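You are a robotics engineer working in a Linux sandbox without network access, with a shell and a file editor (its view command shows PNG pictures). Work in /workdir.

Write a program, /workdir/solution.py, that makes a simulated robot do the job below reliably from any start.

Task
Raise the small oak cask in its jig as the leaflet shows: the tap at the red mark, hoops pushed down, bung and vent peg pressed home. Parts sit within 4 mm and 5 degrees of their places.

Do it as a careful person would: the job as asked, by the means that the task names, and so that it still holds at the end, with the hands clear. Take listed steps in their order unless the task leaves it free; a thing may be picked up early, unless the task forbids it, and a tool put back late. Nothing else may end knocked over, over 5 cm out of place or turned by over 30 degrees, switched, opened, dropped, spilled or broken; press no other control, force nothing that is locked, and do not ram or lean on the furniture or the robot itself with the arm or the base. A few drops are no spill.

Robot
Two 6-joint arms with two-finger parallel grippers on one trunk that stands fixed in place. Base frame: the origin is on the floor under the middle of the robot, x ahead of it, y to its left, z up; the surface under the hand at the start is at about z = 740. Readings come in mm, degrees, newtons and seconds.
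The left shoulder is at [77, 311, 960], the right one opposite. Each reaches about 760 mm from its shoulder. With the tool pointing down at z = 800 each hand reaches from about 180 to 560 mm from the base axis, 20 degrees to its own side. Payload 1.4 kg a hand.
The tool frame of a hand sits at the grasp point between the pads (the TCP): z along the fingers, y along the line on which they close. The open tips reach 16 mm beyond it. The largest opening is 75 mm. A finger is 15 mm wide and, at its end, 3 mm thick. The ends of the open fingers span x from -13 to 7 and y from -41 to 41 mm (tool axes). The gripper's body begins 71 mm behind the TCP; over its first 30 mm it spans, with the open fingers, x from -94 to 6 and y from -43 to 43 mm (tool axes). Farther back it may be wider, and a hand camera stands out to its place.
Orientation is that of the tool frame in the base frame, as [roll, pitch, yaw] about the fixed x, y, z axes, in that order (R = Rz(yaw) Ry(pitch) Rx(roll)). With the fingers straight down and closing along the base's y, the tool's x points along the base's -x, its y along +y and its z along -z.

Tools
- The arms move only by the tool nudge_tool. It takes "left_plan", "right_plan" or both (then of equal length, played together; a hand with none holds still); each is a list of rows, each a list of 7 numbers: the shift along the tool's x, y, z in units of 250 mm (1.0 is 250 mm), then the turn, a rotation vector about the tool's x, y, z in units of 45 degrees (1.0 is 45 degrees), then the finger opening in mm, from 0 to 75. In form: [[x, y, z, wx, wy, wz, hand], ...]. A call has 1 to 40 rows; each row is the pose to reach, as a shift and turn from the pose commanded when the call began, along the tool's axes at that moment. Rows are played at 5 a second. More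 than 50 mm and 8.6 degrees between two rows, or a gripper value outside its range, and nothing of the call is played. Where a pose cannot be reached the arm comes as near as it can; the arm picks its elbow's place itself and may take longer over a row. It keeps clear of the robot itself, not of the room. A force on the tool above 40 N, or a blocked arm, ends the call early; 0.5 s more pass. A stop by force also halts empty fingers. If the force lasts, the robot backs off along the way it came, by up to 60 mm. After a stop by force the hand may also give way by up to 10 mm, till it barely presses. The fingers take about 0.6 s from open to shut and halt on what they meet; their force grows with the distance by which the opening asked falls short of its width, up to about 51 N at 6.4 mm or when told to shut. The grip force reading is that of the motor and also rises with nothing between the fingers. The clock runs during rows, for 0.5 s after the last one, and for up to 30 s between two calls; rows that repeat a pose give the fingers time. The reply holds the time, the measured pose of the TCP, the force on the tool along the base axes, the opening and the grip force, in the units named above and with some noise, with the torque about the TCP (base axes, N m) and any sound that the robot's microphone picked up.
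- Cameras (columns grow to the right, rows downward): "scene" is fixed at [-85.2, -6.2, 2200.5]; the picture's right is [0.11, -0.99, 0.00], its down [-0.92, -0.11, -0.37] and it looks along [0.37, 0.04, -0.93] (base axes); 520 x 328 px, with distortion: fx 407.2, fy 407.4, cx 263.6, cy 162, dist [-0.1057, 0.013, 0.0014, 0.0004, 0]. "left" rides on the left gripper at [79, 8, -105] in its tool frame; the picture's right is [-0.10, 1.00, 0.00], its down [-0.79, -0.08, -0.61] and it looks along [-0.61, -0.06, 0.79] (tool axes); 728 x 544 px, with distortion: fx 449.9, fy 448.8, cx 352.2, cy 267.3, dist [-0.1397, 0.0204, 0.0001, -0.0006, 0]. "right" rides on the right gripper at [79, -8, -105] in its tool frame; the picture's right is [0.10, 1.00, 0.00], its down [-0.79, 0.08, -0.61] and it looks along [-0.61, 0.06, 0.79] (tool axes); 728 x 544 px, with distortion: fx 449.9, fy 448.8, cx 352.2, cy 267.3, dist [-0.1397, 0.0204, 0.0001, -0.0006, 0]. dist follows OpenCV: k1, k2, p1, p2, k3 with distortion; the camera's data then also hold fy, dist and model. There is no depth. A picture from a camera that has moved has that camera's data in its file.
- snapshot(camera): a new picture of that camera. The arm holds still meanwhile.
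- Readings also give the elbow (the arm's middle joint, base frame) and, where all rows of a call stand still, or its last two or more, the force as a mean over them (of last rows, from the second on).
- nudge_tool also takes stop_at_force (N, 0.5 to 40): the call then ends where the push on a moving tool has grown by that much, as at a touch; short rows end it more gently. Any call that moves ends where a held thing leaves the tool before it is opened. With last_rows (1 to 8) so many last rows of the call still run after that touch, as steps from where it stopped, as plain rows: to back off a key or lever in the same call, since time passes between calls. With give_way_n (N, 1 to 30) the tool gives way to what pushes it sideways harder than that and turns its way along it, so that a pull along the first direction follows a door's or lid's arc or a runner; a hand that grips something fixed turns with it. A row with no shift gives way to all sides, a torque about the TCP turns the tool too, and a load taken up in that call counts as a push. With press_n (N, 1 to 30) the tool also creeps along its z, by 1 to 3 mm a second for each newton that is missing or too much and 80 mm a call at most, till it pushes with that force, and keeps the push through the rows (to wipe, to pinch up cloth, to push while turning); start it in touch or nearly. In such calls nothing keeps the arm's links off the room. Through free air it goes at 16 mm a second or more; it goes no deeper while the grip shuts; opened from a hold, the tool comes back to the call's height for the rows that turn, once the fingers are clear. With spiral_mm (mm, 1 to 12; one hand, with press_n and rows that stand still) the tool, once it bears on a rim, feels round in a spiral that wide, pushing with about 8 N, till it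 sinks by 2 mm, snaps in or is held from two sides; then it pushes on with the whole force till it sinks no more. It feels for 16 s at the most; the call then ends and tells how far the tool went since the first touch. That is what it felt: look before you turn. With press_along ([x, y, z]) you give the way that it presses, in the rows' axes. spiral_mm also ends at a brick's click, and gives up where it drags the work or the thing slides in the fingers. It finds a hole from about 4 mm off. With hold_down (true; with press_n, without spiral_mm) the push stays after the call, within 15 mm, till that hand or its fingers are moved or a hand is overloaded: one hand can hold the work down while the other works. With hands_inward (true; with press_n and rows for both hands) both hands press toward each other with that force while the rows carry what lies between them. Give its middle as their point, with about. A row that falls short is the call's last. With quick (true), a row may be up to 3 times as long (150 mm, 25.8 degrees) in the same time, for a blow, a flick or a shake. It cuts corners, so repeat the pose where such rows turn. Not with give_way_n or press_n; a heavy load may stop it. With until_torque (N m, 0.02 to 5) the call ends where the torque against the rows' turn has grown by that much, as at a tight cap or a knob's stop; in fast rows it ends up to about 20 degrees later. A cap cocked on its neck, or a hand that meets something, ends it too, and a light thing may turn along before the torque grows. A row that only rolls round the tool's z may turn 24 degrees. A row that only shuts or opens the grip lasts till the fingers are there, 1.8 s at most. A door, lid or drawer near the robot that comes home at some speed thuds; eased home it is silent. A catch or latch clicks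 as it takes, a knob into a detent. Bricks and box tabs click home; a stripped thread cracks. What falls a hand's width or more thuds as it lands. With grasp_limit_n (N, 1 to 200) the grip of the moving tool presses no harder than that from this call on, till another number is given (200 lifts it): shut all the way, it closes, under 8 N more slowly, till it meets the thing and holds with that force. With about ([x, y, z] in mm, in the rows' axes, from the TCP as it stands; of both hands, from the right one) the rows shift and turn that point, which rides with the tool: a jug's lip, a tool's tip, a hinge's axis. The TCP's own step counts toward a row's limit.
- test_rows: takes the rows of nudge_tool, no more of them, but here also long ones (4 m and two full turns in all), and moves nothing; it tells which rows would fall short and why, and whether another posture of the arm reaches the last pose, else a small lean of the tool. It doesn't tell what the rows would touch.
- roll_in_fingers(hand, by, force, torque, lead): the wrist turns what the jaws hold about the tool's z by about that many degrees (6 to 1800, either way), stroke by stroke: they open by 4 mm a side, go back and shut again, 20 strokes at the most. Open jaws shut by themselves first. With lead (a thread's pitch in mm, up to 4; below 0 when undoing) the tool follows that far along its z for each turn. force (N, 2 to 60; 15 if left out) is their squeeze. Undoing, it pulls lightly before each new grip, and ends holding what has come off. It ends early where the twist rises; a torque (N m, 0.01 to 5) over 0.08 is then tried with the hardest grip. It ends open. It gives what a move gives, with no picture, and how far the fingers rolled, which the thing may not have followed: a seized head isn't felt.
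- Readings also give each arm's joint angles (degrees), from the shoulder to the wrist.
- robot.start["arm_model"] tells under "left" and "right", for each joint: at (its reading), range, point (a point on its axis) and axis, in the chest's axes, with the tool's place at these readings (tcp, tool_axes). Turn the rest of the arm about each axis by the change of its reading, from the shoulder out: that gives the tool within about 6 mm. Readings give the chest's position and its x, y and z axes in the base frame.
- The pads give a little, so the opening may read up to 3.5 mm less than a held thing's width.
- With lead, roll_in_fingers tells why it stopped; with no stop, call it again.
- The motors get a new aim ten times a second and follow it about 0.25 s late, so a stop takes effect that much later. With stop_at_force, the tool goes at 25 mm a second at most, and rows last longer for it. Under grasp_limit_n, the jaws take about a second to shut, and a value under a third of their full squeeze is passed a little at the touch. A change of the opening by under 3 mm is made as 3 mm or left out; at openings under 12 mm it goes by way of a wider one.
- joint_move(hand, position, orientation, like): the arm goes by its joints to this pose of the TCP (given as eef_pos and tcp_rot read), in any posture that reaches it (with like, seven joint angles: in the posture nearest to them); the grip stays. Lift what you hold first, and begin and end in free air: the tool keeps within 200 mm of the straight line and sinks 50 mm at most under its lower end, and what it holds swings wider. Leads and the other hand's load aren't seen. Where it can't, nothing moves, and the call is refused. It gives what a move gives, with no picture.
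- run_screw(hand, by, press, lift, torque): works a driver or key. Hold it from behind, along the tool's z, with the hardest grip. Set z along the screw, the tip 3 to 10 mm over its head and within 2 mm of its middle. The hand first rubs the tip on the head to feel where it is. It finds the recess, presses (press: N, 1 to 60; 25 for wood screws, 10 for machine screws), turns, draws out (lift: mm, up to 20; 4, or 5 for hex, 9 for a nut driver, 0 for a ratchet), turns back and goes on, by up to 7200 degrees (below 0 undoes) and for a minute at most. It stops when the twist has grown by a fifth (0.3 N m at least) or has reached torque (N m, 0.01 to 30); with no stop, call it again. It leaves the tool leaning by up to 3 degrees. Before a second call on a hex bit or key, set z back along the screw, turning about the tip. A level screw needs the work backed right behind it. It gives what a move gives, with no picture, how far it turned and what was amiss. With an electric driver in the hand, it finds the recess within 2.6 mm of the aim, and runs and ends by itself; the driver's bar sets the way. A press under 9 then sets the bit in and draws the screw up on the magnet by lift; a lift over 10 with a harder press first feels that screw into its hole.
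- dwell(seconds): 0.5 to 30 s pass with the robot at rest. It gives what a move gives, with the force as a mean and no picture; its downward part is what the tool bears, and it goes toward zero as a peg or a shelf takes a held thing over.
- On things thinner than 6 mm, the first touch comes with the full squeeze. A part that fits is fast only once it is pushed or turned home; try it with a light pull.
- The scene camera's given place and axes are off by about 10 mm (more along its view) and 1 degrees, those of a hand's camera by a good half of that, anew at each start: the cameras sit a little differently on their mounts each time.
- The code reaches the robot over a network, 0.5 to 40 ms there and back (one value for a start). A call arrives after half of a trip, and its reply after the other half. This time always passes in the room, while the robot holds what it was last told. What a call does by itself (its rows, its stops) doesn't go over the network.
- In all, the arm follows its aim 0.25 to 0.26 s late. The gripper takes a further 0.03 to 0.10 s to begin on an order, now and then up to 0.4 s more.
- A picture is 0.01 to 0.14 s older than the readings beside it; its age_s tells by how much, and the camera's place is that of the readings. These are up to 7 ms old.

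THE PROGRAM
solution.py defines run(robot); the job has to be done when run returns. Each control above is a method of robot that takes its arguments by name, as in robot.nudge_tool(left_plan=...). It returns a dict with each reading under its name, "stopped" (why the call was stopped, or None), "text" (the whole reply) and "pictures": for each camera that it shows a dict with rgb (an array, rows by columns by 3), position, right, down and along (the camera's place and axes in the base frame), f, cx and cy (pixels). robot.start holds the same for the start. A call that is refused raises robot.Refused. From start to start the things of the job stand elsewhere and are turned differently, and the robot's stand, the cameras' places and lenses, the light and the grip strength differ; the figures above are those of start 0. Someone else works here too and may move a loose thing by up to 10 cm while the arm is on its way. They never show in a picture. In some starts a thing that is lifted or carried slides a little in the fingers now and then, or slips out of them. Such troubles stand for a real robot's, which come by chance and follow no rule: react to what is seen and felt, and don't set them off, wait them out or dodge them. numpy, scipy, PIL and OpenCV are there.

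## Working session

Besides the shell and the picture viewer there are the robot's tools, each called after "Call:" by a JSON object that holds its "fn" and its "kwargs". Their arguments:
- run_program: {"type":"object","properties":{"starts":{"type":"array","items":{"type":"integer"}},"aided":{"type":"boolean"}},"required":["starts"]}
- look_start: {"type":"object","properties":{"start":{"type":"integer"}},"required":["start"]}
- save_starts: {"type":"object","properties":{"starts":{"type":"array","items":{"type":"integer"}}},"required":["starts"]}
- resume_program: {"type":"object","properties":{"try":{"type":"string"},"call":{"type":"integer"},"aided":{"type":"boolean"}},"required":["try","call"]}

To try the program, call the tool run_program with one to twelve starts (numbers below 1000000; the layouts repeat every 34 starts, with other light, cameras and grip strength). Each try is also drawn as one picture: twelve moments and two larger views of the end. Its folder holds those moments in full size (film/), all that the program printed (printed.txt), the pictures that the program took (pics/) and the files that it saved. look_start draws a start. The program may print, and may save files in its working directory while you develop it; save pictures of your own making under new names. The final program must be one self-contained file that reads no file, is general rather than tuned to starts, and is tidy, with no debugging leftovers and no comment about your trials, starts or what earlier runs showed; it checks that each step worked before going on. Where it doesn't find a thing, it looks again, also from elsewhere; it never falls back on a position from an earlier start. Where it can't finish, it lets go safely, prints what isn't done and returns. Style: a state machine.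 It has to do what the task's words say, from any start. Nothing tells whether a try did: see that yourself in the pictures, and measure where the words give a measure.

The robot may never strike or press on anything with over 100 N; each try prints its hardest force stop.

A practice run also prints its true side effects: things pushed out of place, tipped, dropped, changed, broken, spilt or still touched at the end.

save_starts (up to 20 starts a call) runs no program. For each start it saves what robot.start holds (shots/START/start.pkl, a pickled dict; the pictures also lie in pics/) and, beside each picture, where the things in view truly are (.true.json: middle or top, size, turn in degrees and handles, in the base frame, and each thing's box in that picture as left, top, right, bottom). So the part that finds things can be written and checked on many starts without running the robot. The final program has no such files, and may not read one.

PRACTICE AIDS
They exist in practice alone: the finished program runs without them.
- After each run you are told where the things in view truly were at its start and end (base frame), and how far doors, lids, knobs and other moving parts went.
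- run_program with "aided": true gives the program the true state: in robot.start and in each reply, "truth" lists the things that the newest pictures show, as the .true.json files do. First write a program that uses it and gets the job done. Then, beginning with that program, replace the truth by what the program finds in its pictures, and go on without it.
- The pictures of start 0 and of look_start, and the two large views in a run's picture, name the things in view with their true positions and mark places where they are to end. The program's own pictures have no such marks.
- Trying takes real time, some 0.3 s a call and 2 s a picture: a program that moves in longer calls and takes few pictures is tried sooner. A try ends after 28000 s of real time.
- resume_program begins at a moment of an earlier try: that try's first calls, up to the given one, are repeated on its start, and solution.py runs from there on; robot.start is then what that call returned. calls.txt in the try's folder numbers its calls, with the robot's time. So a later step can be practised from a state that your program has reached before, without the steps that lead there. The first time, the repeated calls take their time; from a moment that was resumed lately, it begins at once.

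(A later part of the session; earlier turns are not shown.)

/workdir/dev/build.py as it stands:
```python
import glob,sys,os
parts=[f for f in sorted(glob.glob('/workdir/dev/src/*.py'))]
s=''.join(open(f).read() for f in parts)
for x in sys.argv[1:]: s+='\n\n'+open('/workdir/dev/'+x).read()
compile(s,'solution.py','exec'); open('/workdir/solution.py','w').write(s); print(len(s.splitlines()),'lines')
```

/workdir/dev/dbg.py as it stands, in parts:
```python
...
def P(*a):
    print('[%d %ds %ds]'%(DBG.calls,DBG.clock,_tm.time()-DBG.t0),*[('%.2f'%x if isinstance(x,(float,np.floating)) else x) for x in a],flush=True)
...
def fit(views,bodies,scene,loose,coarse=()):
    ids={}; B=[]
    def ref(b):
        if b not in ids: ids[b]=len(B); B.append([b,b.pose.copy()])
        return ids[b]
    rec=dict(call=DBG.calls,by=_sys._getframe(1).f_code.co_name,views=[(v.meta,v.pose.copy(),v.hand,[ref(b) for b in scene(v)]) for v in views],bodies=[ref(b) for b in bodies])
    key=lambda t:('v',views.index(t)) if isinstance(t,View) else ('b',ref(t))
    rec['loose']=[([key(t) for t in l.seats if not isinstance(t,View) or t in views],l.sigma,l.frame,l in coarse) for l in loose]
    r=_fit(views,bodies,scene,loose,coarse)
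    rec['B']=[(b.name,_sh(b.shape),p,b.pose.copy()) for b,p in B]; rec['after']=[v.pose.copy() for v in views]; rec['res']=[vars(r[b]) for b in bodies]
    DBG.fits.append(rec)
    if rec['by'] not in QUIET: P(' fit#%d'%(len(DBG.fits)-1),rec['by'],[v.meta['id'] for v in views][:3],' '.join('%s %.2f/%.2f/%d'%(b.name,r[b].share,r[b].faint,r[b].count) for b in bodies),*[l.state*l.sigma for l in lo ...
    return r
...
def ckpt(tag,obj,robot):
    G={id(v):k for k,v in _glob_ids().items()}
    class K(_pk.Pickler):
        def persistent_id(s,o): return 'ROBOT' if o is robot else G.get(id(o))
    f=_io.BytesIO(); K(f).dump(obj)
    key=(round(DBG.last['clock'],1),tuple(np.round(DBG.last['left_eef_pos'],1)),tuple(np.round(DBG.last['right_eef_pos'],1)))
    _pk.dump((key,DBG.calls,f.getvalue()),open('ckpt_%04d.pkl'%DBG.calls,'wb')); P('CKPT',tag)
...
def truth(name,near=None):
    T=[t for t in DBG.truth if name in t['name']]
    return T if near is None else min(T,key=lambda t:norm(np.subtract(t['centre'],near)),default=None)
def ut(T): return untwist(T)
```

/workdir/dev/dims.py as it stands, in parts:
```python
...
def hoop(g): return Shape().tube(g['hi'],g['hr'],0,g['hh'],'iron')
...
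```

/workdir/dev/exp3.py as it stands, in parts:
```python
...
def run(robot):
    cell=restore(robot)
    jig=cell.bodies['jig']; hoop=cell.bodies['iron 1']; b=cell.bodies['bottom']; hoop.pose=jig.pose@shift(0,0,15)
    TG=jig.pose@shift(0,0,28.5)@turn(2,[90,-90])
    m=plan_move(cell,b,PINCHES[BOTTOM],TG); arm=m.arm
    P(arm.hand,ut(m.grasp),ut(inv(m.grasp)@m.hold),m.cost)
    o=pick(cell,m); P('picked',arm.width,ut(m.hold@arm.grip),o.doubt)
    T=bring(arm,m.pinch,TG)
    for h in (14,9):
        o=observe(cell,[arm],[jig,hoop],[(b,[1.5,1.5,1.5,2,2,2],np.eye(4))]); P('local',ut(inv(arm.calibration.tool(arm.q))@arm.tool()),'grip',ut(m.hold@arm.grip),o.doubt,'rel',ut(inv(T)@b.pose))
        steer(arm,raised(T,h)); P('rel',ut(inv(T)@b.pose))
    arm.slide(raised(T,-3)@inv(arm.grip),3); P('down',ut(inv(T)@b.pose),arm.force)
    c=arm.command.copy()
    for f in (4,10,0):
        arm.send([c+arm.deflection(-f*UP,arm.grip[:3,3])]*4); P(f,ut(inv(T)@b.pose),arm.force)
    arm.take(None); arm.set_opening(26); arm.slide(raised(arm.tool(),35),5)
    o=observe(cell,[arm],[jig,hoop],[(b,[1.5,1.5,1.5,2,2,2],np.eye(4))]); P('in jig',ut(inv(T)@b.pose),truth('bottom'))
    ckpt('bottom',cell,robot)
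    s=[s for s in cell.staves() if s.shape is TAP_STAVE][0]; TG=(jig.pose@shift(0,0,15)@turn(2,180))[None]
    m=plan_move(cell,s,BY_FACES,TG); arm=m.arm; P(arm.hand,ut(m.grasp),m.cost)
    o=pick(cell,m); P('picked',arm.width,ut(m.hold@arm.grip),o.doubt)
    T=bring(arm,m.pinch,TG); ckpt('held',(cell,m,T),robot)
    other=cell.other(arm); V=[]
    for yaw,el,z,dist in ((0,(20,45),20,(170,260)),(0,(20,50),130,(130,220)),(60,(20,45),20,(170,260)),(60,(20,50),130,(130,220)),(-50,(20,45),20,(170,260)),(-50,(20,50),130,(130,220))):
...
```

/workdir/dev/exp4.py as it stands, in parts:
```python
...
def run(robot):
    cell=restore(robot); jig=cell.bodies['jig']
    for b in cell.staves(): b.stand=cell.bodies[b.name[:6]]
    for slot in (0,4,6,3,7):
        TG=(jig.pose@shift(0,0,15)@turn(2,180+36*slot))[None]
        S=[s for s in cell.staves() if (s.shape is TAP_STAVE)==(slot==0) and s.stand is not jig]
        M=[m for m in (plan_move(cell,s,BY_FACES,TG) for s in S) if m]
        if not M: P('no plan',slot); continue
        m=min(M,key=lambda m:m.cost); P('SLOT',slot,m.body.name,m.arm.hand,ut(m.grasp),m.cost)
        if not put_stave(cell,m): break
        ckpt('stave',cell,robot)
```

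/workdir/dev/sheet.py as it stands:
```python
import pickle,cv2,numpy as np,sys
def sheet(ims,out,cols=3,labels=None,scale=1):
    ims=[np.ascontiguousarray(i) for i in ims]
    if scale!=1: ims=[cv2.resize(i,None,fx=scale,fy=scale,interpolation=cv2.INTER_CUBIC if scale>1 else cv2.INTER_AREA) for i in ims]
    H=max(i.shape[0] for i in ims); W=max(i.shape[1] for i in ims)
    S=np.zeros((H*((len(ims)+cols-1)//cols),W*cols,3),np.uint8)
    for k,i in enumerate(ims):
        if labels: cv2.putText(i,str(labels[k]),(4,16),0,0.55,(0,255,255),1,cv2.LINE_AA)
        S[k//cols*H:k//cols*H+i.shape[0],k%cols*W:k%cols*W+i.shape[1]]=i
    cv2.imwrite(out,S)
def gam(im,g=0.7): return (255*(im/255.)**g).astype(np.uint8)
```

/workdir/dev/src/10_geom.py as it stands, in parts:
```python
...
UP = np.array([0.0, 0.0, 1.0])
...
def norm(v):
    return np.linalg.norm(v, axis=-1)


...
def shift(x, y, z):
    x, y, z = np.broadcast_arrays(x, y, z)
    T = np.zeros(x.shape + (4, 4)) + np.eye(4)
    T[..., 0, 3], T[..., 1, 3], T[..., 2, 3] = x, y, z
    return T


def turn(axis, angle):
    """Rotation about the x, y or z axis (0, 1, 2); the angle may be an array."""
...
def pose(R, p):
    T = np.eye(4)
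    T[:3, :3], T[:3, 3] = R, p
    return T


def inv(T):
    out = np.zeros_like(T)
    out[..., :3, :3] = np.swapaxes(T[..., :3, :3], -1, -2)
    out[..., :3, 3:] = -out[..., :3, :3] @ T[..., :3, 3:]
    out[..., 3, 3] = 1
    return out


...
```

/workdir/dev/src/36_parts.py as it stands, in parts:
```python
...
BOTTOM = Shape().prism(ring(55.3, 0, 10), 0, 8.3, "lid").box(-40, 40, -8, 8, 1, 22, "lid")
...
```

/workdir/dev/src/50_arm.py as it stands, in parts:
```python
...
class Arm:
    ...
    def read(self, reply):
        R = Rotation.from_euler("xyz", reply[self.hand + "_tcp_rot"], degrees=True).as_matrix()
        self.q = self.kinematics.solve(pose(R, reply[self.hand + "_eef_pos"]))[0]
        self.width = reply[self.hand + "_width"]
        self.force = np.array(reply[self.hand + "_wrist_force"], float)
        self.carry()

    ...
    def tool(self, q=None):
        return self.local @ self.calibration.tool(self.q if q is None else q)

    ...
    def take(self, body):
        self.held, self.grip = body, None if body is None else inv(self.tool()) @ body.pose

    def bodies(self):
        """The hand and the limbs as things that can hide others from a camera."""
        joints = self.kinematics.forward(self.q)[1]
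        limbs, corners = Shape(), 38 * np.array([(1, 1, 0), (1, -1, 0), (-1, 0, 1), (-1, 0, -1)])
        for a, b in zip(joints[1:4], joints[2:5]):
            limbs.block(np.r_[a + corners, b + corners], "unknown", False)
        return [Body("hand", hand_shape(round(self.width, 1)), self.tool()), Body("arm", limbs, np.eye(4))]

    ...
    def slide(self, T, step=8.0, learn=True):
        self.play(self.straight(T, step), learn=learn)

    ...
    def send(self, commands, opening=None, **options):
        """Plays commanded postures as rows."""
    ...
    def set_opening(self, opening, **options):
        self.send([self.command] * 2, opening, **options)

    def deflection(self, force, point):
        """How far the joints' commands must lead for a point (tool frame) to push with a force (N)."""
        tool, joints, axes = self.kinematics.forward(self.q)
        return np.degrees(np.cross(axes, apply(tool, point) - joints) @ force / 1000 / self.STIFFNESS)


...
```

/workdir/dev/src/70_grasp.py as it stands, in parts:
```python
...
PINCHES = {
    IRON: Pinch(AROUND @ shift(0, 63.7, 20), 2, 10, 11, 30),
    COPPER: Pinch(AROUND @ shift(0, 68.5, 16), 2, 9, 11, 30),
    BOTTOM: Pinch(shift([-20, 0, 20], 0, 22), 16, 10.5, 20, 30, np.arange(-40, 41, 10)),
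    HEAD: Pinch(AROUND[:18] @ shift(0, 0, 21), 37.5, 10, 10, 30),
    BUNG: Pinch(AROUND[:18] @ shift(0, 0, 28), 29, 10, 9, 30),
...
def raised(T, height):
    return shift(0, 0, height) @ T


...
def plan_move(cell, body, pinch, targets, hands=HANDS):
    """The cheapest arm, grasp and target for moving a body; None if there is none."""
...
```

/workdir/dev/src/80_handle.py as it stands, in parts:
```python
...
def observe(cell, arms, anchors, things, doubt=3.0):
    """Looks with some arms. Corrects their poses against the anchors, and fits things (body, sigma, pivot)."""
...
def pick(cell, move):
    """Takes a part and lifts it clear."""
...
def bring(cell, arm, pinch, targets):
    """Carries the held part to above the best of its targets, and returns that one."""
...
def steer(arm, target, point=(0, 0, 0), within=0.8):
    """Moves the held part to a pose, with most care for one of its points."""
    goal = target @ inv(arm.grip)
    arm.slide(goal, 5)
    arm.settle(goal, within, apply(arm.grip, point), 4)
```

```bash
cd /workdir; head -5 runs/011_start0/printed.txt | cut -c1-200; sed -n '86,94p;120,132p' runs/011_start0/calls.txt; echo; sed -n '86,94p' runs/010_start0/calls.txt;  echo; sed -n '86,94p' runs/009_start0/calls.txt
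```

```text
[127 0s 40s] RESUME /workdir/runs/010_start0/ckpt_0127.pkl 109.52
[127 0s 40s] SLOT 0 rack 2 stave 0 right [ 57.6   6.6 148.2 104.1 104.1 -37.9] 3.09
[130 225s 49s]  fit#0 observe ['130_right'] rack 2 0.00/0.00/0 rack 2 stave 0 0.86/0.55/17 rack 2 stave 1 0.83/0.56/11 rack 2 stave 2 0.00/0.00/0 rack 2 stave 3 0.00/0.00/0 rack 2 stave 4 0.00/0.00/0 
[130 225s 49s]  fit#1 observe ['130_right'] rack 2 0.00/0.00/0 rack 2 stave 0 0.86/0.62/17 rack 2 stave 1 0.83/0.56/11 rack 2 stave 2 0.00/0.00/0 rack 2 stave 3 0.00/0.00/0 rack 2 stave 4 0.00/0.00/0 
[135 229s 54s]  fit#2 observe ['135_right'] rack 2 0.00/0.00/0 rack 2 stave 0 0.82/0.45/19 rack 2 stave 1 0.75/0.66/8 rack 2 stave 2 0.00/0.00/0 rack 2 stave 3 0.00/0.00/0 rack 2 stave 4 0.00/0.00/0 [
86 167.4 s nudge_tool
87 169.4 s nudge_tool
88 171.6 s nudge_tool
89 172.6 s dwell
90 172.6 s snapshot
91 178.3 s nudge_tool
92 179.3 s dwell
93 179.4 s snapshot
94 180.8 s nudge_tool
120 207.6 s nudge_tool
121 208.9 s nudge_tool
122 210.3 s nudge_tool
123 211.8 s nudge_tool
124 212.9 s nudge_tool
125 215.1 s nudge_tool
126 216.1 s dwell
127 216.2 s snapshot
128 224.0 s nudge_tool
129 225.0 s dwell
130 225.0 s snapshot
131 226.6 s nudge_tool
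132 227.6 s nudge_tool

86 167.4 s nudge_tool
87 169.4 s nudge_tool
88 171.6 s nudge_tool
89 172.6 s dwell
90 172.6 s snapshot
91 178.3 s nudge_tool
92 179.3 s dwell
93 179.4 s snapshot
94 180.8 s nudge_tool

86 167.4 s nudge_tool
87 169.4 s nudge_tool
88 171.6 s nudge_tool
89 172.6 s dwell
90 172.6 s snapshot
91 175.3 s nudge_tool
92 178.5 s nudge_tool
93 179.6 s nudge_tool
94 180.9 s dwell
```

View /workdir/runs/011_start0/film.png

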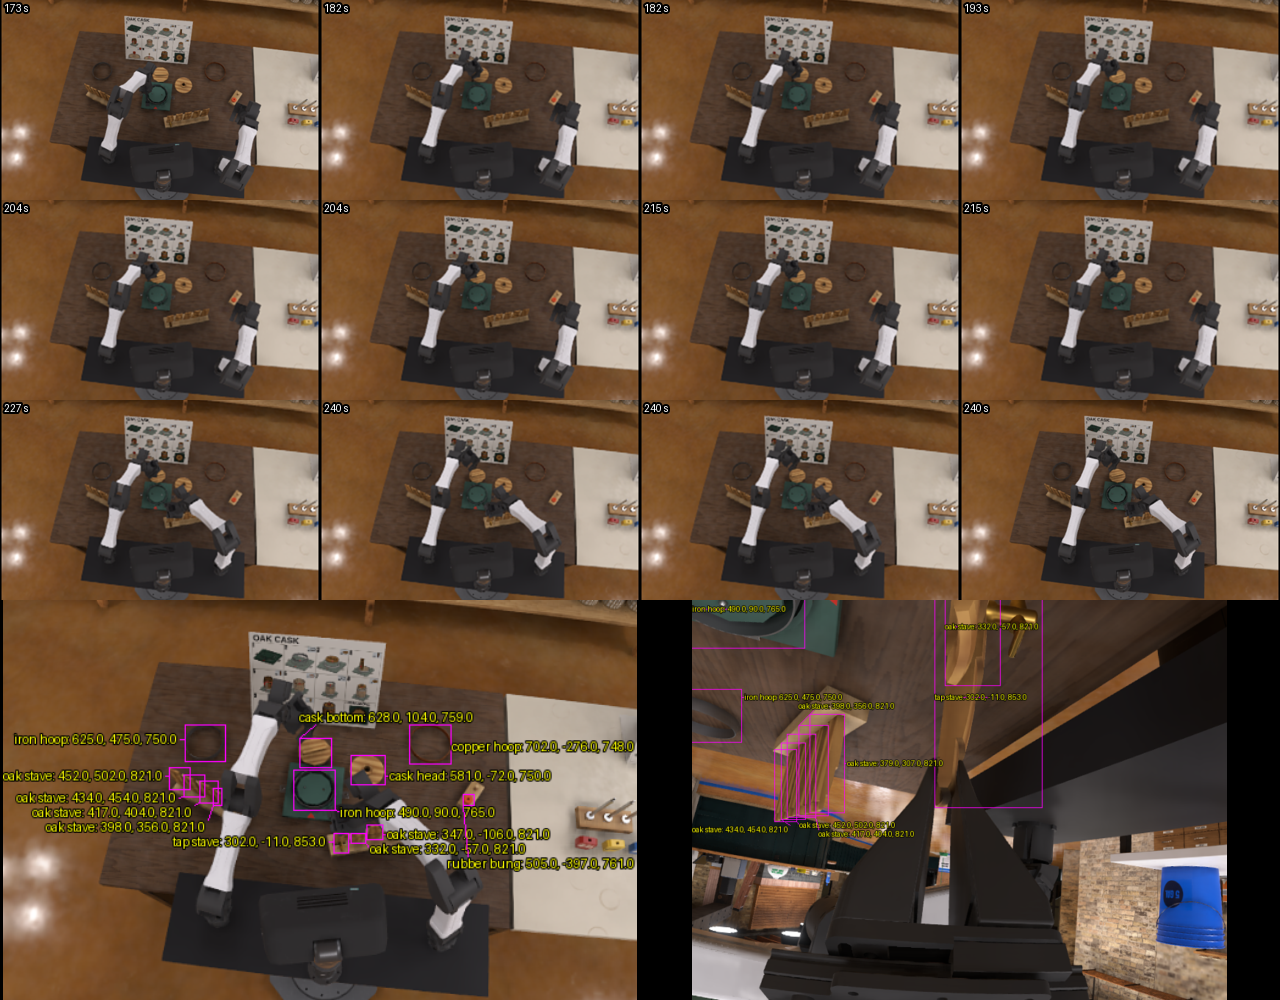

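```bash
cd /workdir; paste <(sed -n '94,127p' runs/010_start0/calls.txt) <(sed -n '94,127p' runs/011_start0/calls.txt); ls runs/011_start0 runs/011_start0/pics runs/011_start0/film; tail -3 runs/011_start0/calls.txt
```

```text
94 180.8 s nudge_tool	94 180.8 s nudge_tool
95 181.9 s nudge_tool	95 181.9 s nudge_tool
96 182.8 s nudge_tool	96 182.8 s nudge_tool
97 183.8 s dwell	97 183.8 s dwell
98 183.9 s snapshot	98 183.9 s snapshot
99 185.3 s nudge_tool	99 185.3 s nudge_tool
100 186.3 s nudge_tool	100 186.3 s nudge_tool
101 187.6 s nudge_tool	101 187.6 s nudge_tool
102 189.6 s nudge_tool	102 189.6 s nudge_tool
103 190.6 s dwell	103 190.6 s dwell
104 190.6 s snapshot	104 190.6 s snapshot
105 195.6 s nudge_tool	105 193.2 s nudge_tool
106 196.6 s dwell	106 194.3 s dwell
107 196.7 s snapshot	107 194.3 s snapshot
108 198.4 s nudge_tool	108 196.1 s nudge_tool
109 199.4 s nudge_tool	109 197.0 s nudge_tool
110 200.3 s nudge_tool	110 198.0 s nudge_tool
111 201.2 s nudge_tool	111 198.9 s nudge_tool
112 202.2 s nudge_tool	112 199.8 s nudge_tool
113 203.2 s dwell	113 200.9 s dwell
114 203.3 s snapshot	114 200.9 s snapshot
115 204.7 s nudge_tool	115 202.3 s nudge_tool
116 205.6 s nudge_tool	116 203.2 s nudge_tool
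117 206.5 s nudge_tool	117 204.2 s nudge_tool
118 207.5 s nudge_tool	118 205.1 s nudge_tool
119 208.4 s nudge_tool	119 206.1 s nudge_tool
120 210.0 s nudge_tool	120 207.6 s nudge_tool
121 211.3 s nudge_tool	121 208.9 s nudge_tool
122 212.6 s nudge_tool	122 210.3 s nudge_tool
123 214.2 s nudge_tool	123 211.8 s nudge_tool
124 215.3 s nudge_tool	124 212.9 s nudge_tool
125 217.4 s nudge_tool	125 215.1 s nudge_tool
126 218.5 s dwell	126 216.1 s dwell
127 218.5 s snapshot	127 216.2 s snapshot
runs/011_start0:
calls.txt
film
film.png
fits.pkl
pics
printed.txt
solution.py

runs/011_start0/film:
00_173s.png
01_182s.png
02_182s.png
03_193s.png
04_204s.png
05_204s.png
06_215s.png
07_215s.png
08_227s.png
09_240s.png
10_240s.png
11_240s.png

runs/011_start0/pics:
156_left.json
156_left.png
159_right.json
159_right.png
165_right.json
165_right.png
139 234.5 s nudge_tool
140 236.7 s nudge_tool
141 240.1 s nudge_tool
```

```bash
cd /workdir/dev; python - <<'E'
from core import *
R='/workdir/runs/011_start0/'
a=cv2.imread(R+'pics/156_left.png'); ims=[gam(a,0.7)]
for f in ('01_182s','03_193s','10_240s'):
    im=cv2.imread(R+'film/'+f+'.png'); print(im.shape); h,w=im.shape[:2]
    ims.append(cv2.resize(gam(im[int(h*.15):int(h*.6),int(w*.35):int(w*.7)],0.7),(728,544),interpolation=cv2.INTER_CUBIC))
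sheet(ims,'/workdir/pics/a.png',2,None)
E
```

```text
(400, 640, 3)
(400, 640, 3)
(400, 640, 3)
```

View /workdir/pics/a.png

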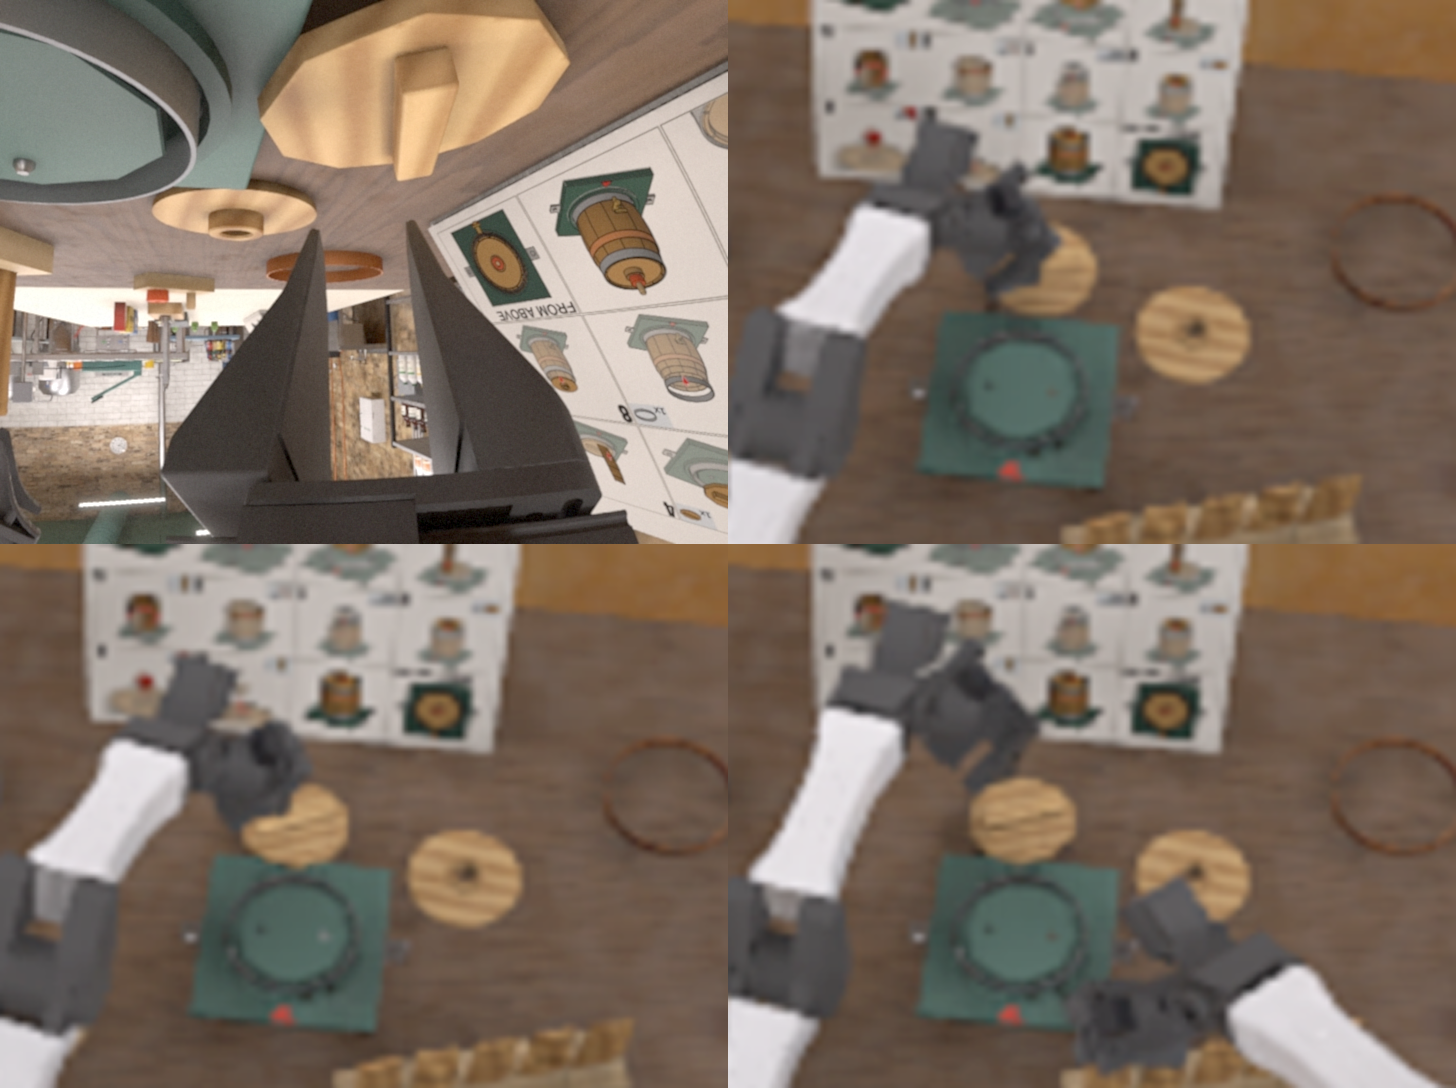

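```bash
cd /workdir/dev; python - <<'E'
s=open('exp4.py').read()
s=s.replace("    for slot in (0,4,6,3,7):","""    hoop=cell.bodies['iron 1']; b=cell.bodies['bottom']; hoop.pose=jig.pose@shift(0,0,15)
    if norm(b.pose[:2,3]-jig.pose[:2,3])>20:
        TG=jig.pose@shift(0,0,29)@turn(2,[90,-90])
        m=plan_move(cell,b,PINCHES[BOTTOM],TG); arm=m.arm
        pick(cell,m); observe(cell,[arm],[],[(b,[2,2,2,3,3,5],np.eye(4))]); T=bring(cell,arm,m.pinch,TG)
        for h in (14,9):
            o=observe(cell,[arm],[jig,hoop],[(b,[1.5,1.5,1.5,2,2,2],np.eye(4))]); steer(arm,raised(T,h)); P('rel',ut(inv(T)@b.pose))
        arm.slide(raised(T,-3)@inv(arm.grip),3); c=arm.command.copy()
        for f in (6,0):
            arm.send([c+arm.deflection(-f*UP,arm.grip[:3,3])]*4); P(f,ut(inv(T)@b.pose),arm.force)
        arm.take(None); arm.set_opening(26); arm.slide(raised(arm.tool(),35),5)
        o=observe(cell,[arm],[jig,hoop],[(b,[1.5,1.5,1.5,2,2,2],np.eye(4))]); P('in jig',ut(inv(T)@b.pose),truth('bottom')); b.pose=T
        ckpt('bottom',cell,robot)
    for slot in (0,4,6,3,7):""")
open('exp4.py','w').write(s)
s=open('dbg.py').read()
s=s.replace("r[b].count) for b in bodies)","r[b].count) for b in bodies if r[b].count)")
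open('dbg.py','w').write(s)
E
python build.py dbg.py surv.py exp4.py; grep CKPT ../runs/009_start1/printed.txt
```

```text
1653 lines
[60 133s 126s] CKPT surveyed
[88 172s 175s] CKPT hoop
```

Call:
{"fn": "resume_program", "kwargs": {"try": "009_start1", "call": 88, "aided": true}}

```text
start 1: the program ran to its end; ended at 556 s after 263 calls; force stops 0; side effects: none; picture: runs/012_start1/film.png
truly, at the start (base frame, mm): tap stave middle [343.0, -121.0, 821.0], turned -69.0 degrees; oak stave middle [375.0, -165.0, 821.0], turned -69.0 degrees; oak stave middle [394.0, -213.0, 821.0], turned -69.0 degrees; oak stave middle [413.0, -262.0, 821.0], turned -69.0 degrees; oak stave middle [432.0, -310.0, 821.0], turned -69.0 degrees; oak stave middle [453.0, 448.0, 821.0], turned -94.0 degrees; oak stave middle [449.0, 397.0, 821.0], turned -94.0 degrees; oak stave middle [447.0, 345.0, 821.0], turned -94.0 degrees; oak stave middle [441.0, 293.0, 821.0], turned -94.0 degrees; oak stave middle [438.0, 241.0, 821.0], turned -94.0 degrees; iron hoop middle [588.0, 255.0, 750.0], turned -91.0 degrees; iron hoop middle [714.0, 426.0, 750.0], turned -113.0 degrees; copper hoop middle [682.0, -282.0, 748.0], turned -118.0 degrees; cask bottom middle [657.0, 61.0, 751.0], turned -71.0 degrees; cask head middle [658.0, -85.0, 750.0], turned -96.0 degrees; rubber bung middle [487.0, -424.0, 761.0], turned -72.0 degrees
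truly, at the end (base frame, mm): tap stave middle [415.0, 87.0, 830.0], turned -88.0 degrees; oak stave middle [375.0, -165.0, 821.0], turned -69.0 degrees; oak stave middle [394.0, -213.0, 821.0], turned -69.0 degrees; oak stave middle [544.0, 52.0, 830.0], turned 55.0 degrees; oak stave middle [432.0, -310.0, 821.0], turned -69.0 degrees; oak stave middle [545.0, 128.0, 830.0], turned 126.0 degrees; oak stave middle [506.0, 150.0, 830.0], turned 164.0 degrees; oak stave middle [445.0, 345.0, 821.0], turned -94.0 degrees; oak stave middle [441.0, 293.0, 821.0], turned -94.0 degrees; oak stave middle [505.0, 30.0, 830.0], turned 14.0 degrees; iron hoop middle [491.0, 90.0, 765.0], turned -114.0 degrees; iron hoop middle [714.0, 426.0, 750.0], turned -113.0 degrees; copper hoop middle [682.0, -282.0, 748.0], turned -118.0 degrees; cask bottom middle [490.0, 90.0, 780.0], turned -90.0 degrees; cask head middle [658.0, -85.0, 750.0], turned -96.0 degrees; rubber bung middle [487.0, -424.0, 761.0], turned -72.0 degrees
rack 2 stave 1 0.90/0.77/48 [ 1.6  0.5 -0.1  0.6 -0.3 -0.5] [ 0. -0.  0. -0. -0. -0.]
[329 534s 720s] seen [ 4.4  0.5 26.1  0.6 -1.  -0.7] [array([1. , 0.3, 0.4, 0.2, 0.5, 0.6])]
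[334 539s 728s] steered [ 3.4 -0.7 24.4 -0.1 -0.1  0.2]
[336 540s 731s]  fit#81 observe ['336_right'] jig 0.95/0.90/58 iron 1 0.70/0.57/15 bottom 0.83/0.86/25 [ 0.3 -0.1 -0.   0.   0.1 -0.1]
[336 540s 731s]  fit#82 observe ['336_right'] jig 0.96/0.89/58 iron 1 0.70/0.57/15 bottom 0.84/0.86/24 rack 2 stave 1 0.94/0.76/49 [ 1.1 -0.4 -2.   0.2 -0.5 -0.3] [-0.2 -0.2  0.2  0.   0.   0.1]
[336 540s 731s] seen [ 5.  -0.8 22.4  0.1 -0.6 -0.1]
[337 541s 735s] touch [ 3.8 -1.2 22.2 -0.4 -0.2  0.2] [-0.5 -1.6  1.3]
[338 542s 740s] lean 17 [-1, 0, -1] [-0.6 -1.1 21.1 -0.4  0.1 -0.1] [ 0.1 -0.5  4. ]
[339 544s 744s] lean 15 [-2, 0, -1.5] [-9.9  3.6 16.7  0.2  1.5 -0.6] [ 2.2 -0.   0.3]
[341 545s 748s]  fit#83 observe ['341_right'] jig 0.95/0.90/58 iron 1 0.72/0.55/14 bottom 0.80/0.87/24 [-0.1  0.   0.2  0.   0.  -0. ]
[341 545s 748s]  fit#84 observe ['341_right'] jig 0.95/0.90/58 iron 1 0.72/0.56/14 bottom 0.80/0.87/24 rack 2 stave 1 0.95/0.87/45 [ 3.   0.5  0.6  0.3 -0.1  0. ] [-0.1 -0.1  0.1 -0.   0.   0. ]
[341 545s 748s] seen [-6.8  4.3 17.   0.5  1.3 -0.6]
[342 546s 753s] lean 8 [-1, 0, -2] [-5.7  6.4 12.3  0.8  1.  -0.5] [ 1.8 -1.3  5.3]
[343 548s 757s] lean 0 [0, 0, -3] [-1.8  3.5  3.3  0.2  0.4 -0.1] [ 0.3 -0.2  1.6]
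[344 549s 761s] lean 0 [0, 0, -8] [-2.1  4.1 -0.2  0.4  0.4 -0.1] [ 0.9 -0.3  7.1]
[345 550s 765s] lean 0 [0, 0, 0] [-1.2  2.8  1.6  0.2  0.4  0. ] [-0.3  0.9 -1.3]
[347 551s 770s]  fit#85 observe ['347_right'] jig 0.95/0.90/58 iron 1 0.76/0.60/14 bottom 0.79/0.87/25 [ 0.2  0.2 -0.3  0.  -0.1 -0.1]
[347 551s 770s]  fit#86 observe ['347_right'] jig 0.95/0.90/58 iron 1 0.78/0.60/14 bottom 0.79/0.87/25 rack 2 stave 1 0.95/0.69/37 [ 0.4  0.3 -0.7  0.7 -0.3 -0.4] [ 0. -0.  0. -0. -0. -0.]
[347 551s 770s] seen [-0.2  3.7  0.9  0.8 -0.  -0.3]
[351 556s 777s]  fit#87 observe ['351_right'] jig 0.95/0.90/58 iron 1 0.69/0.59/14 bottom 0.79/0.85/25 [-0.1  0.1 -0.1 -0.   0.1  0. ]
[351 556s 777s]  fit#88 observe ['351_right'] jig 0.95/0.90/58 iron 1 0.69/0.59/14 bottom 0.79/0.85/25 rack 2 stave 1 0.94/0.74/37 [ 0.2  0.1  0.5 -0.4  0.1 -0.2] [-0.  0. -0. -0.  0.  0.]
[351 556s 777s] RELEASED [-0.   3.7  1.4  0.4  0.1 -0.5] {'name': 'oak stave', 'centre': [506.0, 150.0, 830.0], 'size': [43.0, 17.0, 150.0], 'yaw': 164.0, 'tilt': 0, 'foot_top_z': [755.0, 905.0]}
[351 556s 777s] CKPT stave
```

```bash
cd /workdir; grep -v 'fit#' runs/012_start1/printed.txt | cut -c1-190; grep 'fit#' runs/012_start1/printed.txt | grep -v '_right.*jig\|_left.*jig' | cut -c1-230
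```

```text
[88 0s 139s] RESUME /workdir/runs/009_start1/ckpt_0088.pkl 0.39
[112 204s 177s] rel [-0.2  0.1 14.6  0.  -0.4 -0. ]
[119 210s 186s] rel [-0.5 -0.6  9.4 -0.3 -0.2  0.1]
[121 213s 190s] 6 [ 0.4  0.4 -3.4  0.2 -0.1  0. ] [ 0.7  0.8 10.2]
[122 214s 192s] 0 [ 0.6 -0.6 -1.3  0.1  0.3 -0. ] [0.2 0.6 4.2]
[126 218s 197s] in jig [-0.1 -0.7  0.2  0.1 -0.  -0. ] [{'name': 'cask bottom', 'centre': [490.0, 90.0, 780.0], 'size': [110.0, 105.0, 22.0], 'yaw': -90.0, 'tilt': 0, 'foot_top_z': [769.0, 7
[126 218s 197s] CKPT bottom
[126 218s 197s] SLOT 0 rack 1 stave 0 right [ 57.6   3.8 148.8 110.4 110.4 -29.6] 2.02
[136 235s 216s] picked 7.60
[140 256s 245s] watching [ 216.9 -188.   131.9]
[142 257s 247s] seen [ 0.3  0.9 33.5 -0.7 -1.3  0.8] [array([0.4, 0.5, 0.2, 0.4, 0.4, 0.3])]
[147 262s 253s] steered [ 3.5 -1.7 27.5 -0.2  0.1  0.1]
[149 263s 256s] seen [ 4.  -1.4 27.1 -0.4 -0.3 -0.8] [array([0.4, 0.5, 0.2, 0.3, 0.3, 0.3])]
[154 268s 262s] steered [ 4.  -0.8 25.7  0.  -0.3 -0.4]
[156 269s 264s] seen [ 3.3 -0.6 26.7 -0.1 -0.4 -0.9]
[157 271s 268s] touch [ 1.4 -2.4 21.3 -0.4  0.5  0.3] [-0.   0.3 -0.1]
[158 273s 271s] lean 17 [-1, 0, -1] [-4.4  2.9 15.8  0.4  0.9 -0.1] [ 2.7  2.1 -1.3]
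[159 274s 274s] lean 15 [-2, 0, -1.5] [-6.2  3.8 14.   0.6  1.  -0.1] [ 3.1  2.4 -0.6]
[161 275s 277s] seen [-4.   3.6 14.1  0.9  0.9 -0.4]
[162 276s 280s] lean 8 [-1, 0, -2] [-2.4  4.8  5.2  1.   0.5 -0.2] [-2.4 -2.4  0.9]
[163 278s 283s] lean 0 [0, 0, -3] [ 0.5  5.8  0.5  0.9 -0.  -0.3] [-0.8 -0.1  4.1]
[164 279s 285s] lean 0 [0, 0, -8] [ 1.6  6.2 -1.   0.9 -0.2 -0.3] [0.7 1.4 8.3]
[165 280s 287s] lean 0 [0, 0, 0] [ 0.2  4.9  0.9  0.6 -0.  -0.3] [ 3.   2.2 -1.8]
[167 281s 290s] seen [-0.6  4.4  0.9  0.5 -0.   0.2]
[171 286s 297s] RELEASED [ 0.9  2.6  0.8 -0.2  1.6  1.5] {'name': 'tap stave', 'centre': [413.0, 86.0, 830.0], 'size': [43.0, 44.0, 150.0], 'yaw': -88.0, 'tilt': 2, 'foot_top_z': [754.0, 905
[171 286s 297s] CKPT stave
[171 286s 297s] SLOT 4 rack 1 stave 3 right [  57.6   -6.6  148.2 -104.1  104.1   37.9] 2.32
[183 315s 328s] picked 7.60
[185 325s 344s] watching [-287.2   23.2  130. ]
[187 326s 347s] seen [-2.3 -7.6 34.1 -0.3 -0.4 -3.1] [array([0.9, 0.2, 0.4, 0.1, 0.9, 0.7])]
[192 331s 355s] steered [ 2.4 -1.  24.9 -0.2  0.2  0.2]
[194 332s 357s] seen [ 2.7 -0.8 24.5 -0.1  0.1  0.1] [array([0.8, 0.2, 0.4, 0.1, 0.5, 0.5])]
[199 337s 365s] steered [ 4.1  4.3 27.2  0.7 -0.5 -0.1]
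[201 338s 368s] seen [ 4.5  3.9 25.9  0.6 -0.6  0.2]
[202 340s 371s] touch [ 5.2  3.2 21.1  0.8 -0.2 -0. ] [-0.9 -1.4 -0.1]
[203 342s 374s] lean 17 [-1, 0, -1] [-2.1  2.1 20.4  0.5  0.3  0.4] [ 0.2 -1.5  1.7]
[204 343s 379s] lean 15 [-2, 0, -1.5] [-9.2 -1.9 14.8 -0.2  1.3  0.5] [ 0.9 -3.8  0. ]
[206 344s 383s] seen [-8.  -1.8 15.1 -0.1  1.4  0.4]
[207 345s 387s] lean 8 [-1, 0, -2] [-6.2 -1.4  8.2 -0.1  1.   0.2] [-0.3  1.3  0.2]
[208 347s 391s] lean 0 [0, 0, -3] [-3.  -2.2  0.1 -0.3  0.6 -0.2] [1.3 0.9 4.8]
[209 348s 394s] lean 0 [0, 0, -8] [-3.3 -3.5 -1.7 -0.5  0.7 -0.1] [ 0.4 -0.2  9.3]
[210 349s 397s] lean 0 [0, 0, 0] [-2.7 -0.7  1.   0.   0.5 -0. ] [0.4 0.  2. ]
[212 350s 400s] seen [-2.4 -0.6  0.2  0.2  0.5 -0.2]
[216 355s 407s] RELEASED [-1.9 -0.6 -0.   0.3  0.5 -1.1] {'name': 'oak stave', 'centre': [541.0, 51.0, 830.0], 'size': [43.0, 17.0, 150.0], 'yaw': 54.0, 'tilt': 2, 'foot_top_z': [755.0, 905.
[216 355s 407s] CKPT stave
[216 355s 407s] SLOT 6 rack 2 stave 0 left [ 57.6   2.1 149.  116.4 116.4 -20.5] 1.21
[229 376s 430s] picked 7.60
[232 399s 466s] watching [-169.8    6.4  218.6]
[234 400s 468s] seen [ 6.1 -1.  35.5 -0.3 -1.8  0.6] [array([0.6, 0.4, 0.4, 0.2, 0.4, 0.6])]
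[239 405s 476s] steered [ 2.   1.7 26.9  0.1  0.2  0. ]
[241 406s 479s] seen [ 1.7  0.6 26.3 -0.  -0.2 -0.2] [array([0.5, 0.3, 0.4, 0.2, 0.3, 0.5])]
[243 408s 482s] steered [ 2.2  0.4 25.7  0.1  0.1 -0.6]
[245 409s 485s] seen [ 3.2  0.1 24.6 -0.  -0.8 -0.4]
[246 410s 488s] touch [ 2.5  1.4 18.   0.3 -0.2  0. ] [-0.7 -0.4  0.5]
[247 412s 491s] lean 17 [-1, 0, -1] [-2.7  1.4  9.8  0.6  0.4 -0.3] [ 1.5 -2.  -0.2]
[248 413s 495s] lean 15 [-2, 0, -1.5] [-6.   2.6  5.7  0.8  0.8 -0.3] [ 2.9 -1.8  0.1]
[250 414s 498s] seen [-2.2  4.5  5.8  1.   0.4  0.8]
[251 416s 503s] lean 8 [-1, 0, -2] [-0.8  4.8  0.5  1.1  0.2  0.6] [ 1.8 -1.2  2.1]
[252 417s 506s] lean 0 [0, 0, -3] [ 0.7  5.4 -0.3  1.  -0.1  0.6] [ 1.1 -1.7  4.7]
[253 418s 510s] lean 0 [0, 0, -8] [-0.1  5.7 -1.7  1.  -0.1  0.5] [-0.1  1.3  5.7]
[254 420s 513s] lean 0 [0, 0, 0] [ 0.9  5.   0.4  0.8 -0.3  0.6] [ 0.5  0.9 -0.1]
[256 421s 518s] seen [ 1.4  5.1  0.2  0.9 -0.8  0.9]
[260 425s 526s] RELEASED [ 1.9  4.7  1.   0.6 -0.5  2.5] {'name': 'oak stave', 'centre': [539.0, 130.0, 830.0], 'size': [43.0, 17.0, 150.0], 'yaw': 127.0, 'tilt': 1, 'foot_top_z': [755.0, 90
[260 425s 526s] CKPT stave
[260 425s 526s] SLOT 3 rack 2 stave 4 left [  57.6   -2.9  149.  -113.4  113.4   25.1] 1.78
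[271 442s 545s] picked 7.60
[275 469s 589s] watching [ 147.6 -207.2  189. ]
[277 470s 592s] seen [ 4.8 -4.5 33.9  0.2 -1.4 -0. ] [array([0.3, 0.5, 0.4, 0.3, 0.2, 0.3])]
[282 475s 602s] steered [ 0.6 -3.4 22.5 -0.7 -0.   0.2]
[284 476s 605s] seen [-0.2 -5.1 20.5 -1.1 -0.  -0. ] [array([0.3, 0.5, 0.4, 0.3, 0.2, 0.3])]
[289 481s 617s] steered [ 3.2  1.3 26.7  0.2  0.1 -0.3]
[291 482s 621s] seen [ 1.7  3.4 26.8  0.7  0.2  0.1]
[292 484s 625s] touch [ 4.3  3.8 21.   0.4 -0.3  0.1] [ 0.1  0.2 -0.2]
[293 485s 629s] lean 17 [-1, 0, -1] [-3.9 -2.2 18.8 -0.2  0.4  0.1] [-2.7 -2.7 -1.6]
[294 486s 632s] lean 15 [-2, 0, -1.5] [-6.7 -3.3 13.7 -0.5  0.9  0.1] [1.7 0.3 1.5]
[296 487s 636s] seen [-1.  -2.5 14.9 -0.2 -0.5 -0.2]
[297 489s 641s] lean 8 [-1, 0, -2] [ 0.4 -3.2 11.4 -0.3 -0.5 -0.2] [-0.2 -0.4  2.4]
[298 490s 645s] lean 0 [0, 0, -3] [ 2.1 -3.7  0.5 -0.6 -0.4 -0.1] [-0.6 -1.4  3.7]
[299 492s 647s] lean 0 [0, 0, -8] [ 2.5 -4.3 -0.7 -0.6 -0.6 -0. ] [ 1.8  0.3 10. ]
[300 493s 649s] lean 0 [0, 0, 0] [ 3.  -3.   1.5 -0.3 -0.7  0. ] [0.3 0.3 1.2]
[302 494s 652s] seen [ 0.8 -4.6  1.1 -0.9 -0.5  0.6]
[306 499s 658s] RELEASED [ 0.7 -4.5  1.1 -0.4  0.4 -1.1] {'name': 'oak stave', 'centre': [505.0, 30.0, 830.0], 'size': [43.0, 17.0, 150.0], 'yaw': 16.0, 'tilt': 1, 'foot_top_z': [755.0, 905.
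[306 499s 658s] CKPT stave
[306 499s 658s] SLOT 7 rack 2 stave 1 left [ 57.6   2.1 149.  116.4 116.4 -20.5] 1.44
[319 518s 679s] picked 10.30
[320 526s 694s] watching [-240.9   81.9  186.7]
[322 527s 701s] seen [10.8 -6.9 40.3 -1.9 -0.3  1.6] [array([1. , 0.3, 0.4, 0.3, 0.7, 0.8])]
[327 533s 716s] steered [ 2.5 -0.7 26.  -0.1 -0.7 -0.3]
[329 534s 720s] seen [ 4.4  0.5 26.1  0.6 -1.  -0.7] [array([1. , 0.3, 0.4, 0.2, 0.5, 0.6])]
[334 539s 728s] steered [ 3.4 -0.7 24.4 -0.1 -0.1  0.2]
[336 540s 731s] seen [ 5.  -0.8 22.4  0.1 -0.6 -0.1]
[337 541s 735s] touch [ 3.8 -1.2 22.2 -0.4 -0.2  0.2] [-0.5 -1.6  1.3]
[338 542s 740s] lean 17 [-1, 0, -1] [-0.6 -1.1 21.1 -0.4  0.1 -0.1] [ 0.1 -0.5  4. ]
[339 544s 744s] lean 15 [-2, 0, -1.5] [-9.9  3.6 16.7  0.2  1.5 -0.6] [ 2.2 -0.   0.3]
[341 545s 748s] seen [-6.8  4.3 17.   0.5  1.3 -0.6]
[342 546s 753s] lean 8 [-1, 0, -2] [-5.7  6.4 12.3  0.8  1.  -0.5] [ 1.8 -1.3  5.3]
[343 548s 757s] lean 0 [0, 0, -3] [-1.8  3.5  3.3  0.2  0.4 -0.1] [ 0.3 -0.2  1.6]
[344 549s 761s] lean 0 [0, 0, -8] [-2.1  4.1 -0.2  0.4  0.4 -0.1] [ 0.9 -0.3  7.1]
[345 550s 765s] lean 0 [0, 0, 0] [-1.2  2.8  1.6  0.2  0.4  0. ] [-0.3  0.9 -1.3]
[347 551s 770s] seen [-0.2  3.7  0.9  0.8 -0.  -0.3]
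[351 556s 777s] RELEASED [-0.   3.7  1.4  0.4  0.1 -0.5] {'name': 'oak stave', 'centre': [506.0, 150.0, 830.0], 'size': [43.0, 17.0, 150.0], 'yaw': 164.0, 'tilt': 0, 'foot_top_z': [755.0, 90
[351 556s 777s] CKPT stave
[91 179s 146s]  fit#0 observe ['091_left'] bottom 0.94/0.83/47 [ 0.9 -1.4  2.5  0.2 -0.1  0.5]
[97 185s 151s]  fit#1 observe ['097_left'] bottom 0.95/0.76/52 [-0.4 -0.4  0.4 -0.  -0.  -0.5]
[105 194s 161s]  fit#2 observe ['105_left'] bottom 0.91/0.75/38 [-0.6  0.  -0.   0.1  0.3 -0.3]
[129 226s 205s]  fit#9 observe ['129_right'] rack 1 0.69/0.00/6 rack 1 stave 0 0.80/0.38/17 rack 1 stave 1 0.45/0.58/4 [ 2.4 -1.2 -0.1 -0.4  0.6 -0.7]
[129 226s 205s]  fit#10 observe ['129_right'] rack 1 0.67/0.00/6 rack 1 stave 0 0.84/0.48/16 rack 1 stave 1 0.46/0.57/4 [-0.2 -0.3  0.1  0.1  0.2 -0.5] [-0.   0.4 -0.3 -0.   0.  -0.2]
[133 229s 209s]  fit#11 observe ['133_right'] rack 1 0.69/0.00/5 rack 1 stave 0 0.81/0.45/14 rack 1 stave 1 0.53/0.57/6 [-0.2 -0.1 -0.3  0.1  0.1  0.1]
[133 229s 209s]  fit#12 observe ['133_right'] rack 1 0.69/0.00/5 rack 1 stave 0 0.85/0.56/19 rack 1 stave 1 0.62/0.56/6 [ 0.1 -0.8  0.1  0.1 -0.  -1.1] [ 0.5 -1.   1.   0.1  0.1  0. ]
[175 305s 316s]  fit#25 observe ['175_right'] rack 1 0.84/0.00/12 rack 1 stave 2 0.68/0.63/10 rack 1 stave 3 0.66/0.60/14 rack 1 stave 4 0.88/0.53/29 [-3.1  5.4 -1.3  0.2  0.7  0.3]
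[175 305s 316s]  fit#26 observe ['175_right'] rack 1 0.84/0.00/12 rack 1 stave 2 0.69/0.62/10 rack 1 stave 3 0.67/0.61/13 rack 1 stave 4 0.88/0.54/29 [ 0.1  0.4  0.  -0.3  0.5 -0.6] [-0.1  0.3  0.3  0.1 -0.1 -0. ]
[178 308s 319s]  fit#27 observe ['178_right'] rack 1 0.87/0.00/14 rack 1 stave 2 0.53/0.55/11 rack 1 stave 3 0.69/0.54/10 rack 1 stave 4 0.88/0.59/25 [ 0.2 -0.8 -0.2  0.1 -0.1 -0.1]
[178 308s 319s]  fit#28 observe ['178_right'] rack 1 0.87/0.00/14 rack 1 stave 2 0.52/0.54/11 rack 1 stave 3 0.65/0.53/11 rack 1 stave 4 0.89/0.63/26 [ 0.1 -0.1 -0.1 -0.3 -0.  -0. ] [ 0.1 -0.3 -0.2  0.  -0.  -0. ]
[219 364s 416s]  fit#41 observe ['219_left'] rack 2 0.82/0.00/10 rack 2 stave 0 0.84/0.63/34 rack 2 stave 1 0.57/0.71/3 [-0.4 -1.5 -2.  -0.3  0.4  0.2]
[219 364s 416s]  fit#42 observe ['219_left'] rack 2 0.82/0.00/10 rack 2 stave 0 0.85/0.61/35 rack 2 stave 1 0.58/0.66/3 [-0.2 -0.6  0.1  0.2  0.2  0.1] [ 0.3  0.4 -0.  -0.1  0.  -0.2]
[225 370s 421s]  fit#43 observe ['225_left'] rack 2 0.85/0.00/12 rack 2 stave 0 0.83/0.70/35 rack 2 stave 1 0.64/0.61/5 [-0.1 -0.6  0.2  0.   0.  -0.1]
[225 370s 421s]  fit#44 observe ['225_left'] rack 2 0.85/0.00/12 rack 2 stave 0 0.81/0.67/34 rack 2 stave 1 0.64/0.62/5 [ 0.  -0.1  0.   0.2  0.1 -0. ] [-0.  -0.1  0.1  0.  -0.   0. ]
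[263 433s 533s]  fit#57 observe ['263_left'] rack 2 0.75/0.00/7 rack 2 stave 3 0.56/0.67/3 rack 2 stave 4 0.89/0.59/27 [-0.3  0.5 -2.9  0.1  0.8 -0. ]
[263 433s 533s]  fit#58 observe ['263_left'] rack 2 0.76/0.00/7 rack 2 stave 3 0.57/0.68/3 rack 2 stave 4 0.85/0.61/24 [-0.   1.5  0.1 -0.2  0.4 -0.2] [ 0.2  1.   1.8 -0.  -0.1  0.1]
[266 435s 536s]  fit#59 observe ['266_left'] rack 2 0.78/0.00/8 rack 2 stave 3 0.67/0.64/7 rack 2 stave 4 0.88/0.56/29 [ 0.2  2.2  0.1 -0.  -0.1  0.3]
[266 435s 536s]  fit#60 observe ['266_left'] rack 2 0.78/0.00/8 rack 2 stave 3 0.67/0.65/7 rack 2 stave 4 0.88/0.58/29 [-0.  -0.1  0.  -0.1  0.1 -0.2] [ 0.1  0.3  0.3 -0.  -0.   0.1]
[309 507s 666s]  fit#73 observe ['309_left'] rack 2 0.91/0.00/24 rack 2 stave 1 0.81/0.51/35 rack 2 stave 2 0.00/0.23/2 [-0.7 -1.5 -2.2 -0.3  0.8 -0.7]
[309 507s 666s]  fit#74 observe ['309_left'] rack 2 0.92/0.00/25 rack 2 stave 1 0.88/0.53/33 rack 2 stave 2 0.51/0.68/4 [ 1.8 -1.2  0.1  0.1  0.9 -0.6] [-1.7  0.4  0.2 -0.1 -0.7 -0.1]
[315 512s 672s]  fit#75 observe ['315_left'] rack 2 0.92/0.00/28 rack 2 stave 1 0.77/0.57/31 rack 2 stave 2 0.55/0.61/8 [-0.3  1.3  0.8 -0.2 -0.2  0.4]
[315 512s 672s]  fit#76 observe ['315_left'] rack 2 0.93/0.00/28 rack 2 stave 1 0.78/0.62/31 rack 2 stave 2 0.59/0.61/8 [ 0.2 -0.   0.1  0.6  0.4  0.2] [-0.2  0.1 -0.2 -0.  -0.2  0.3]
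```

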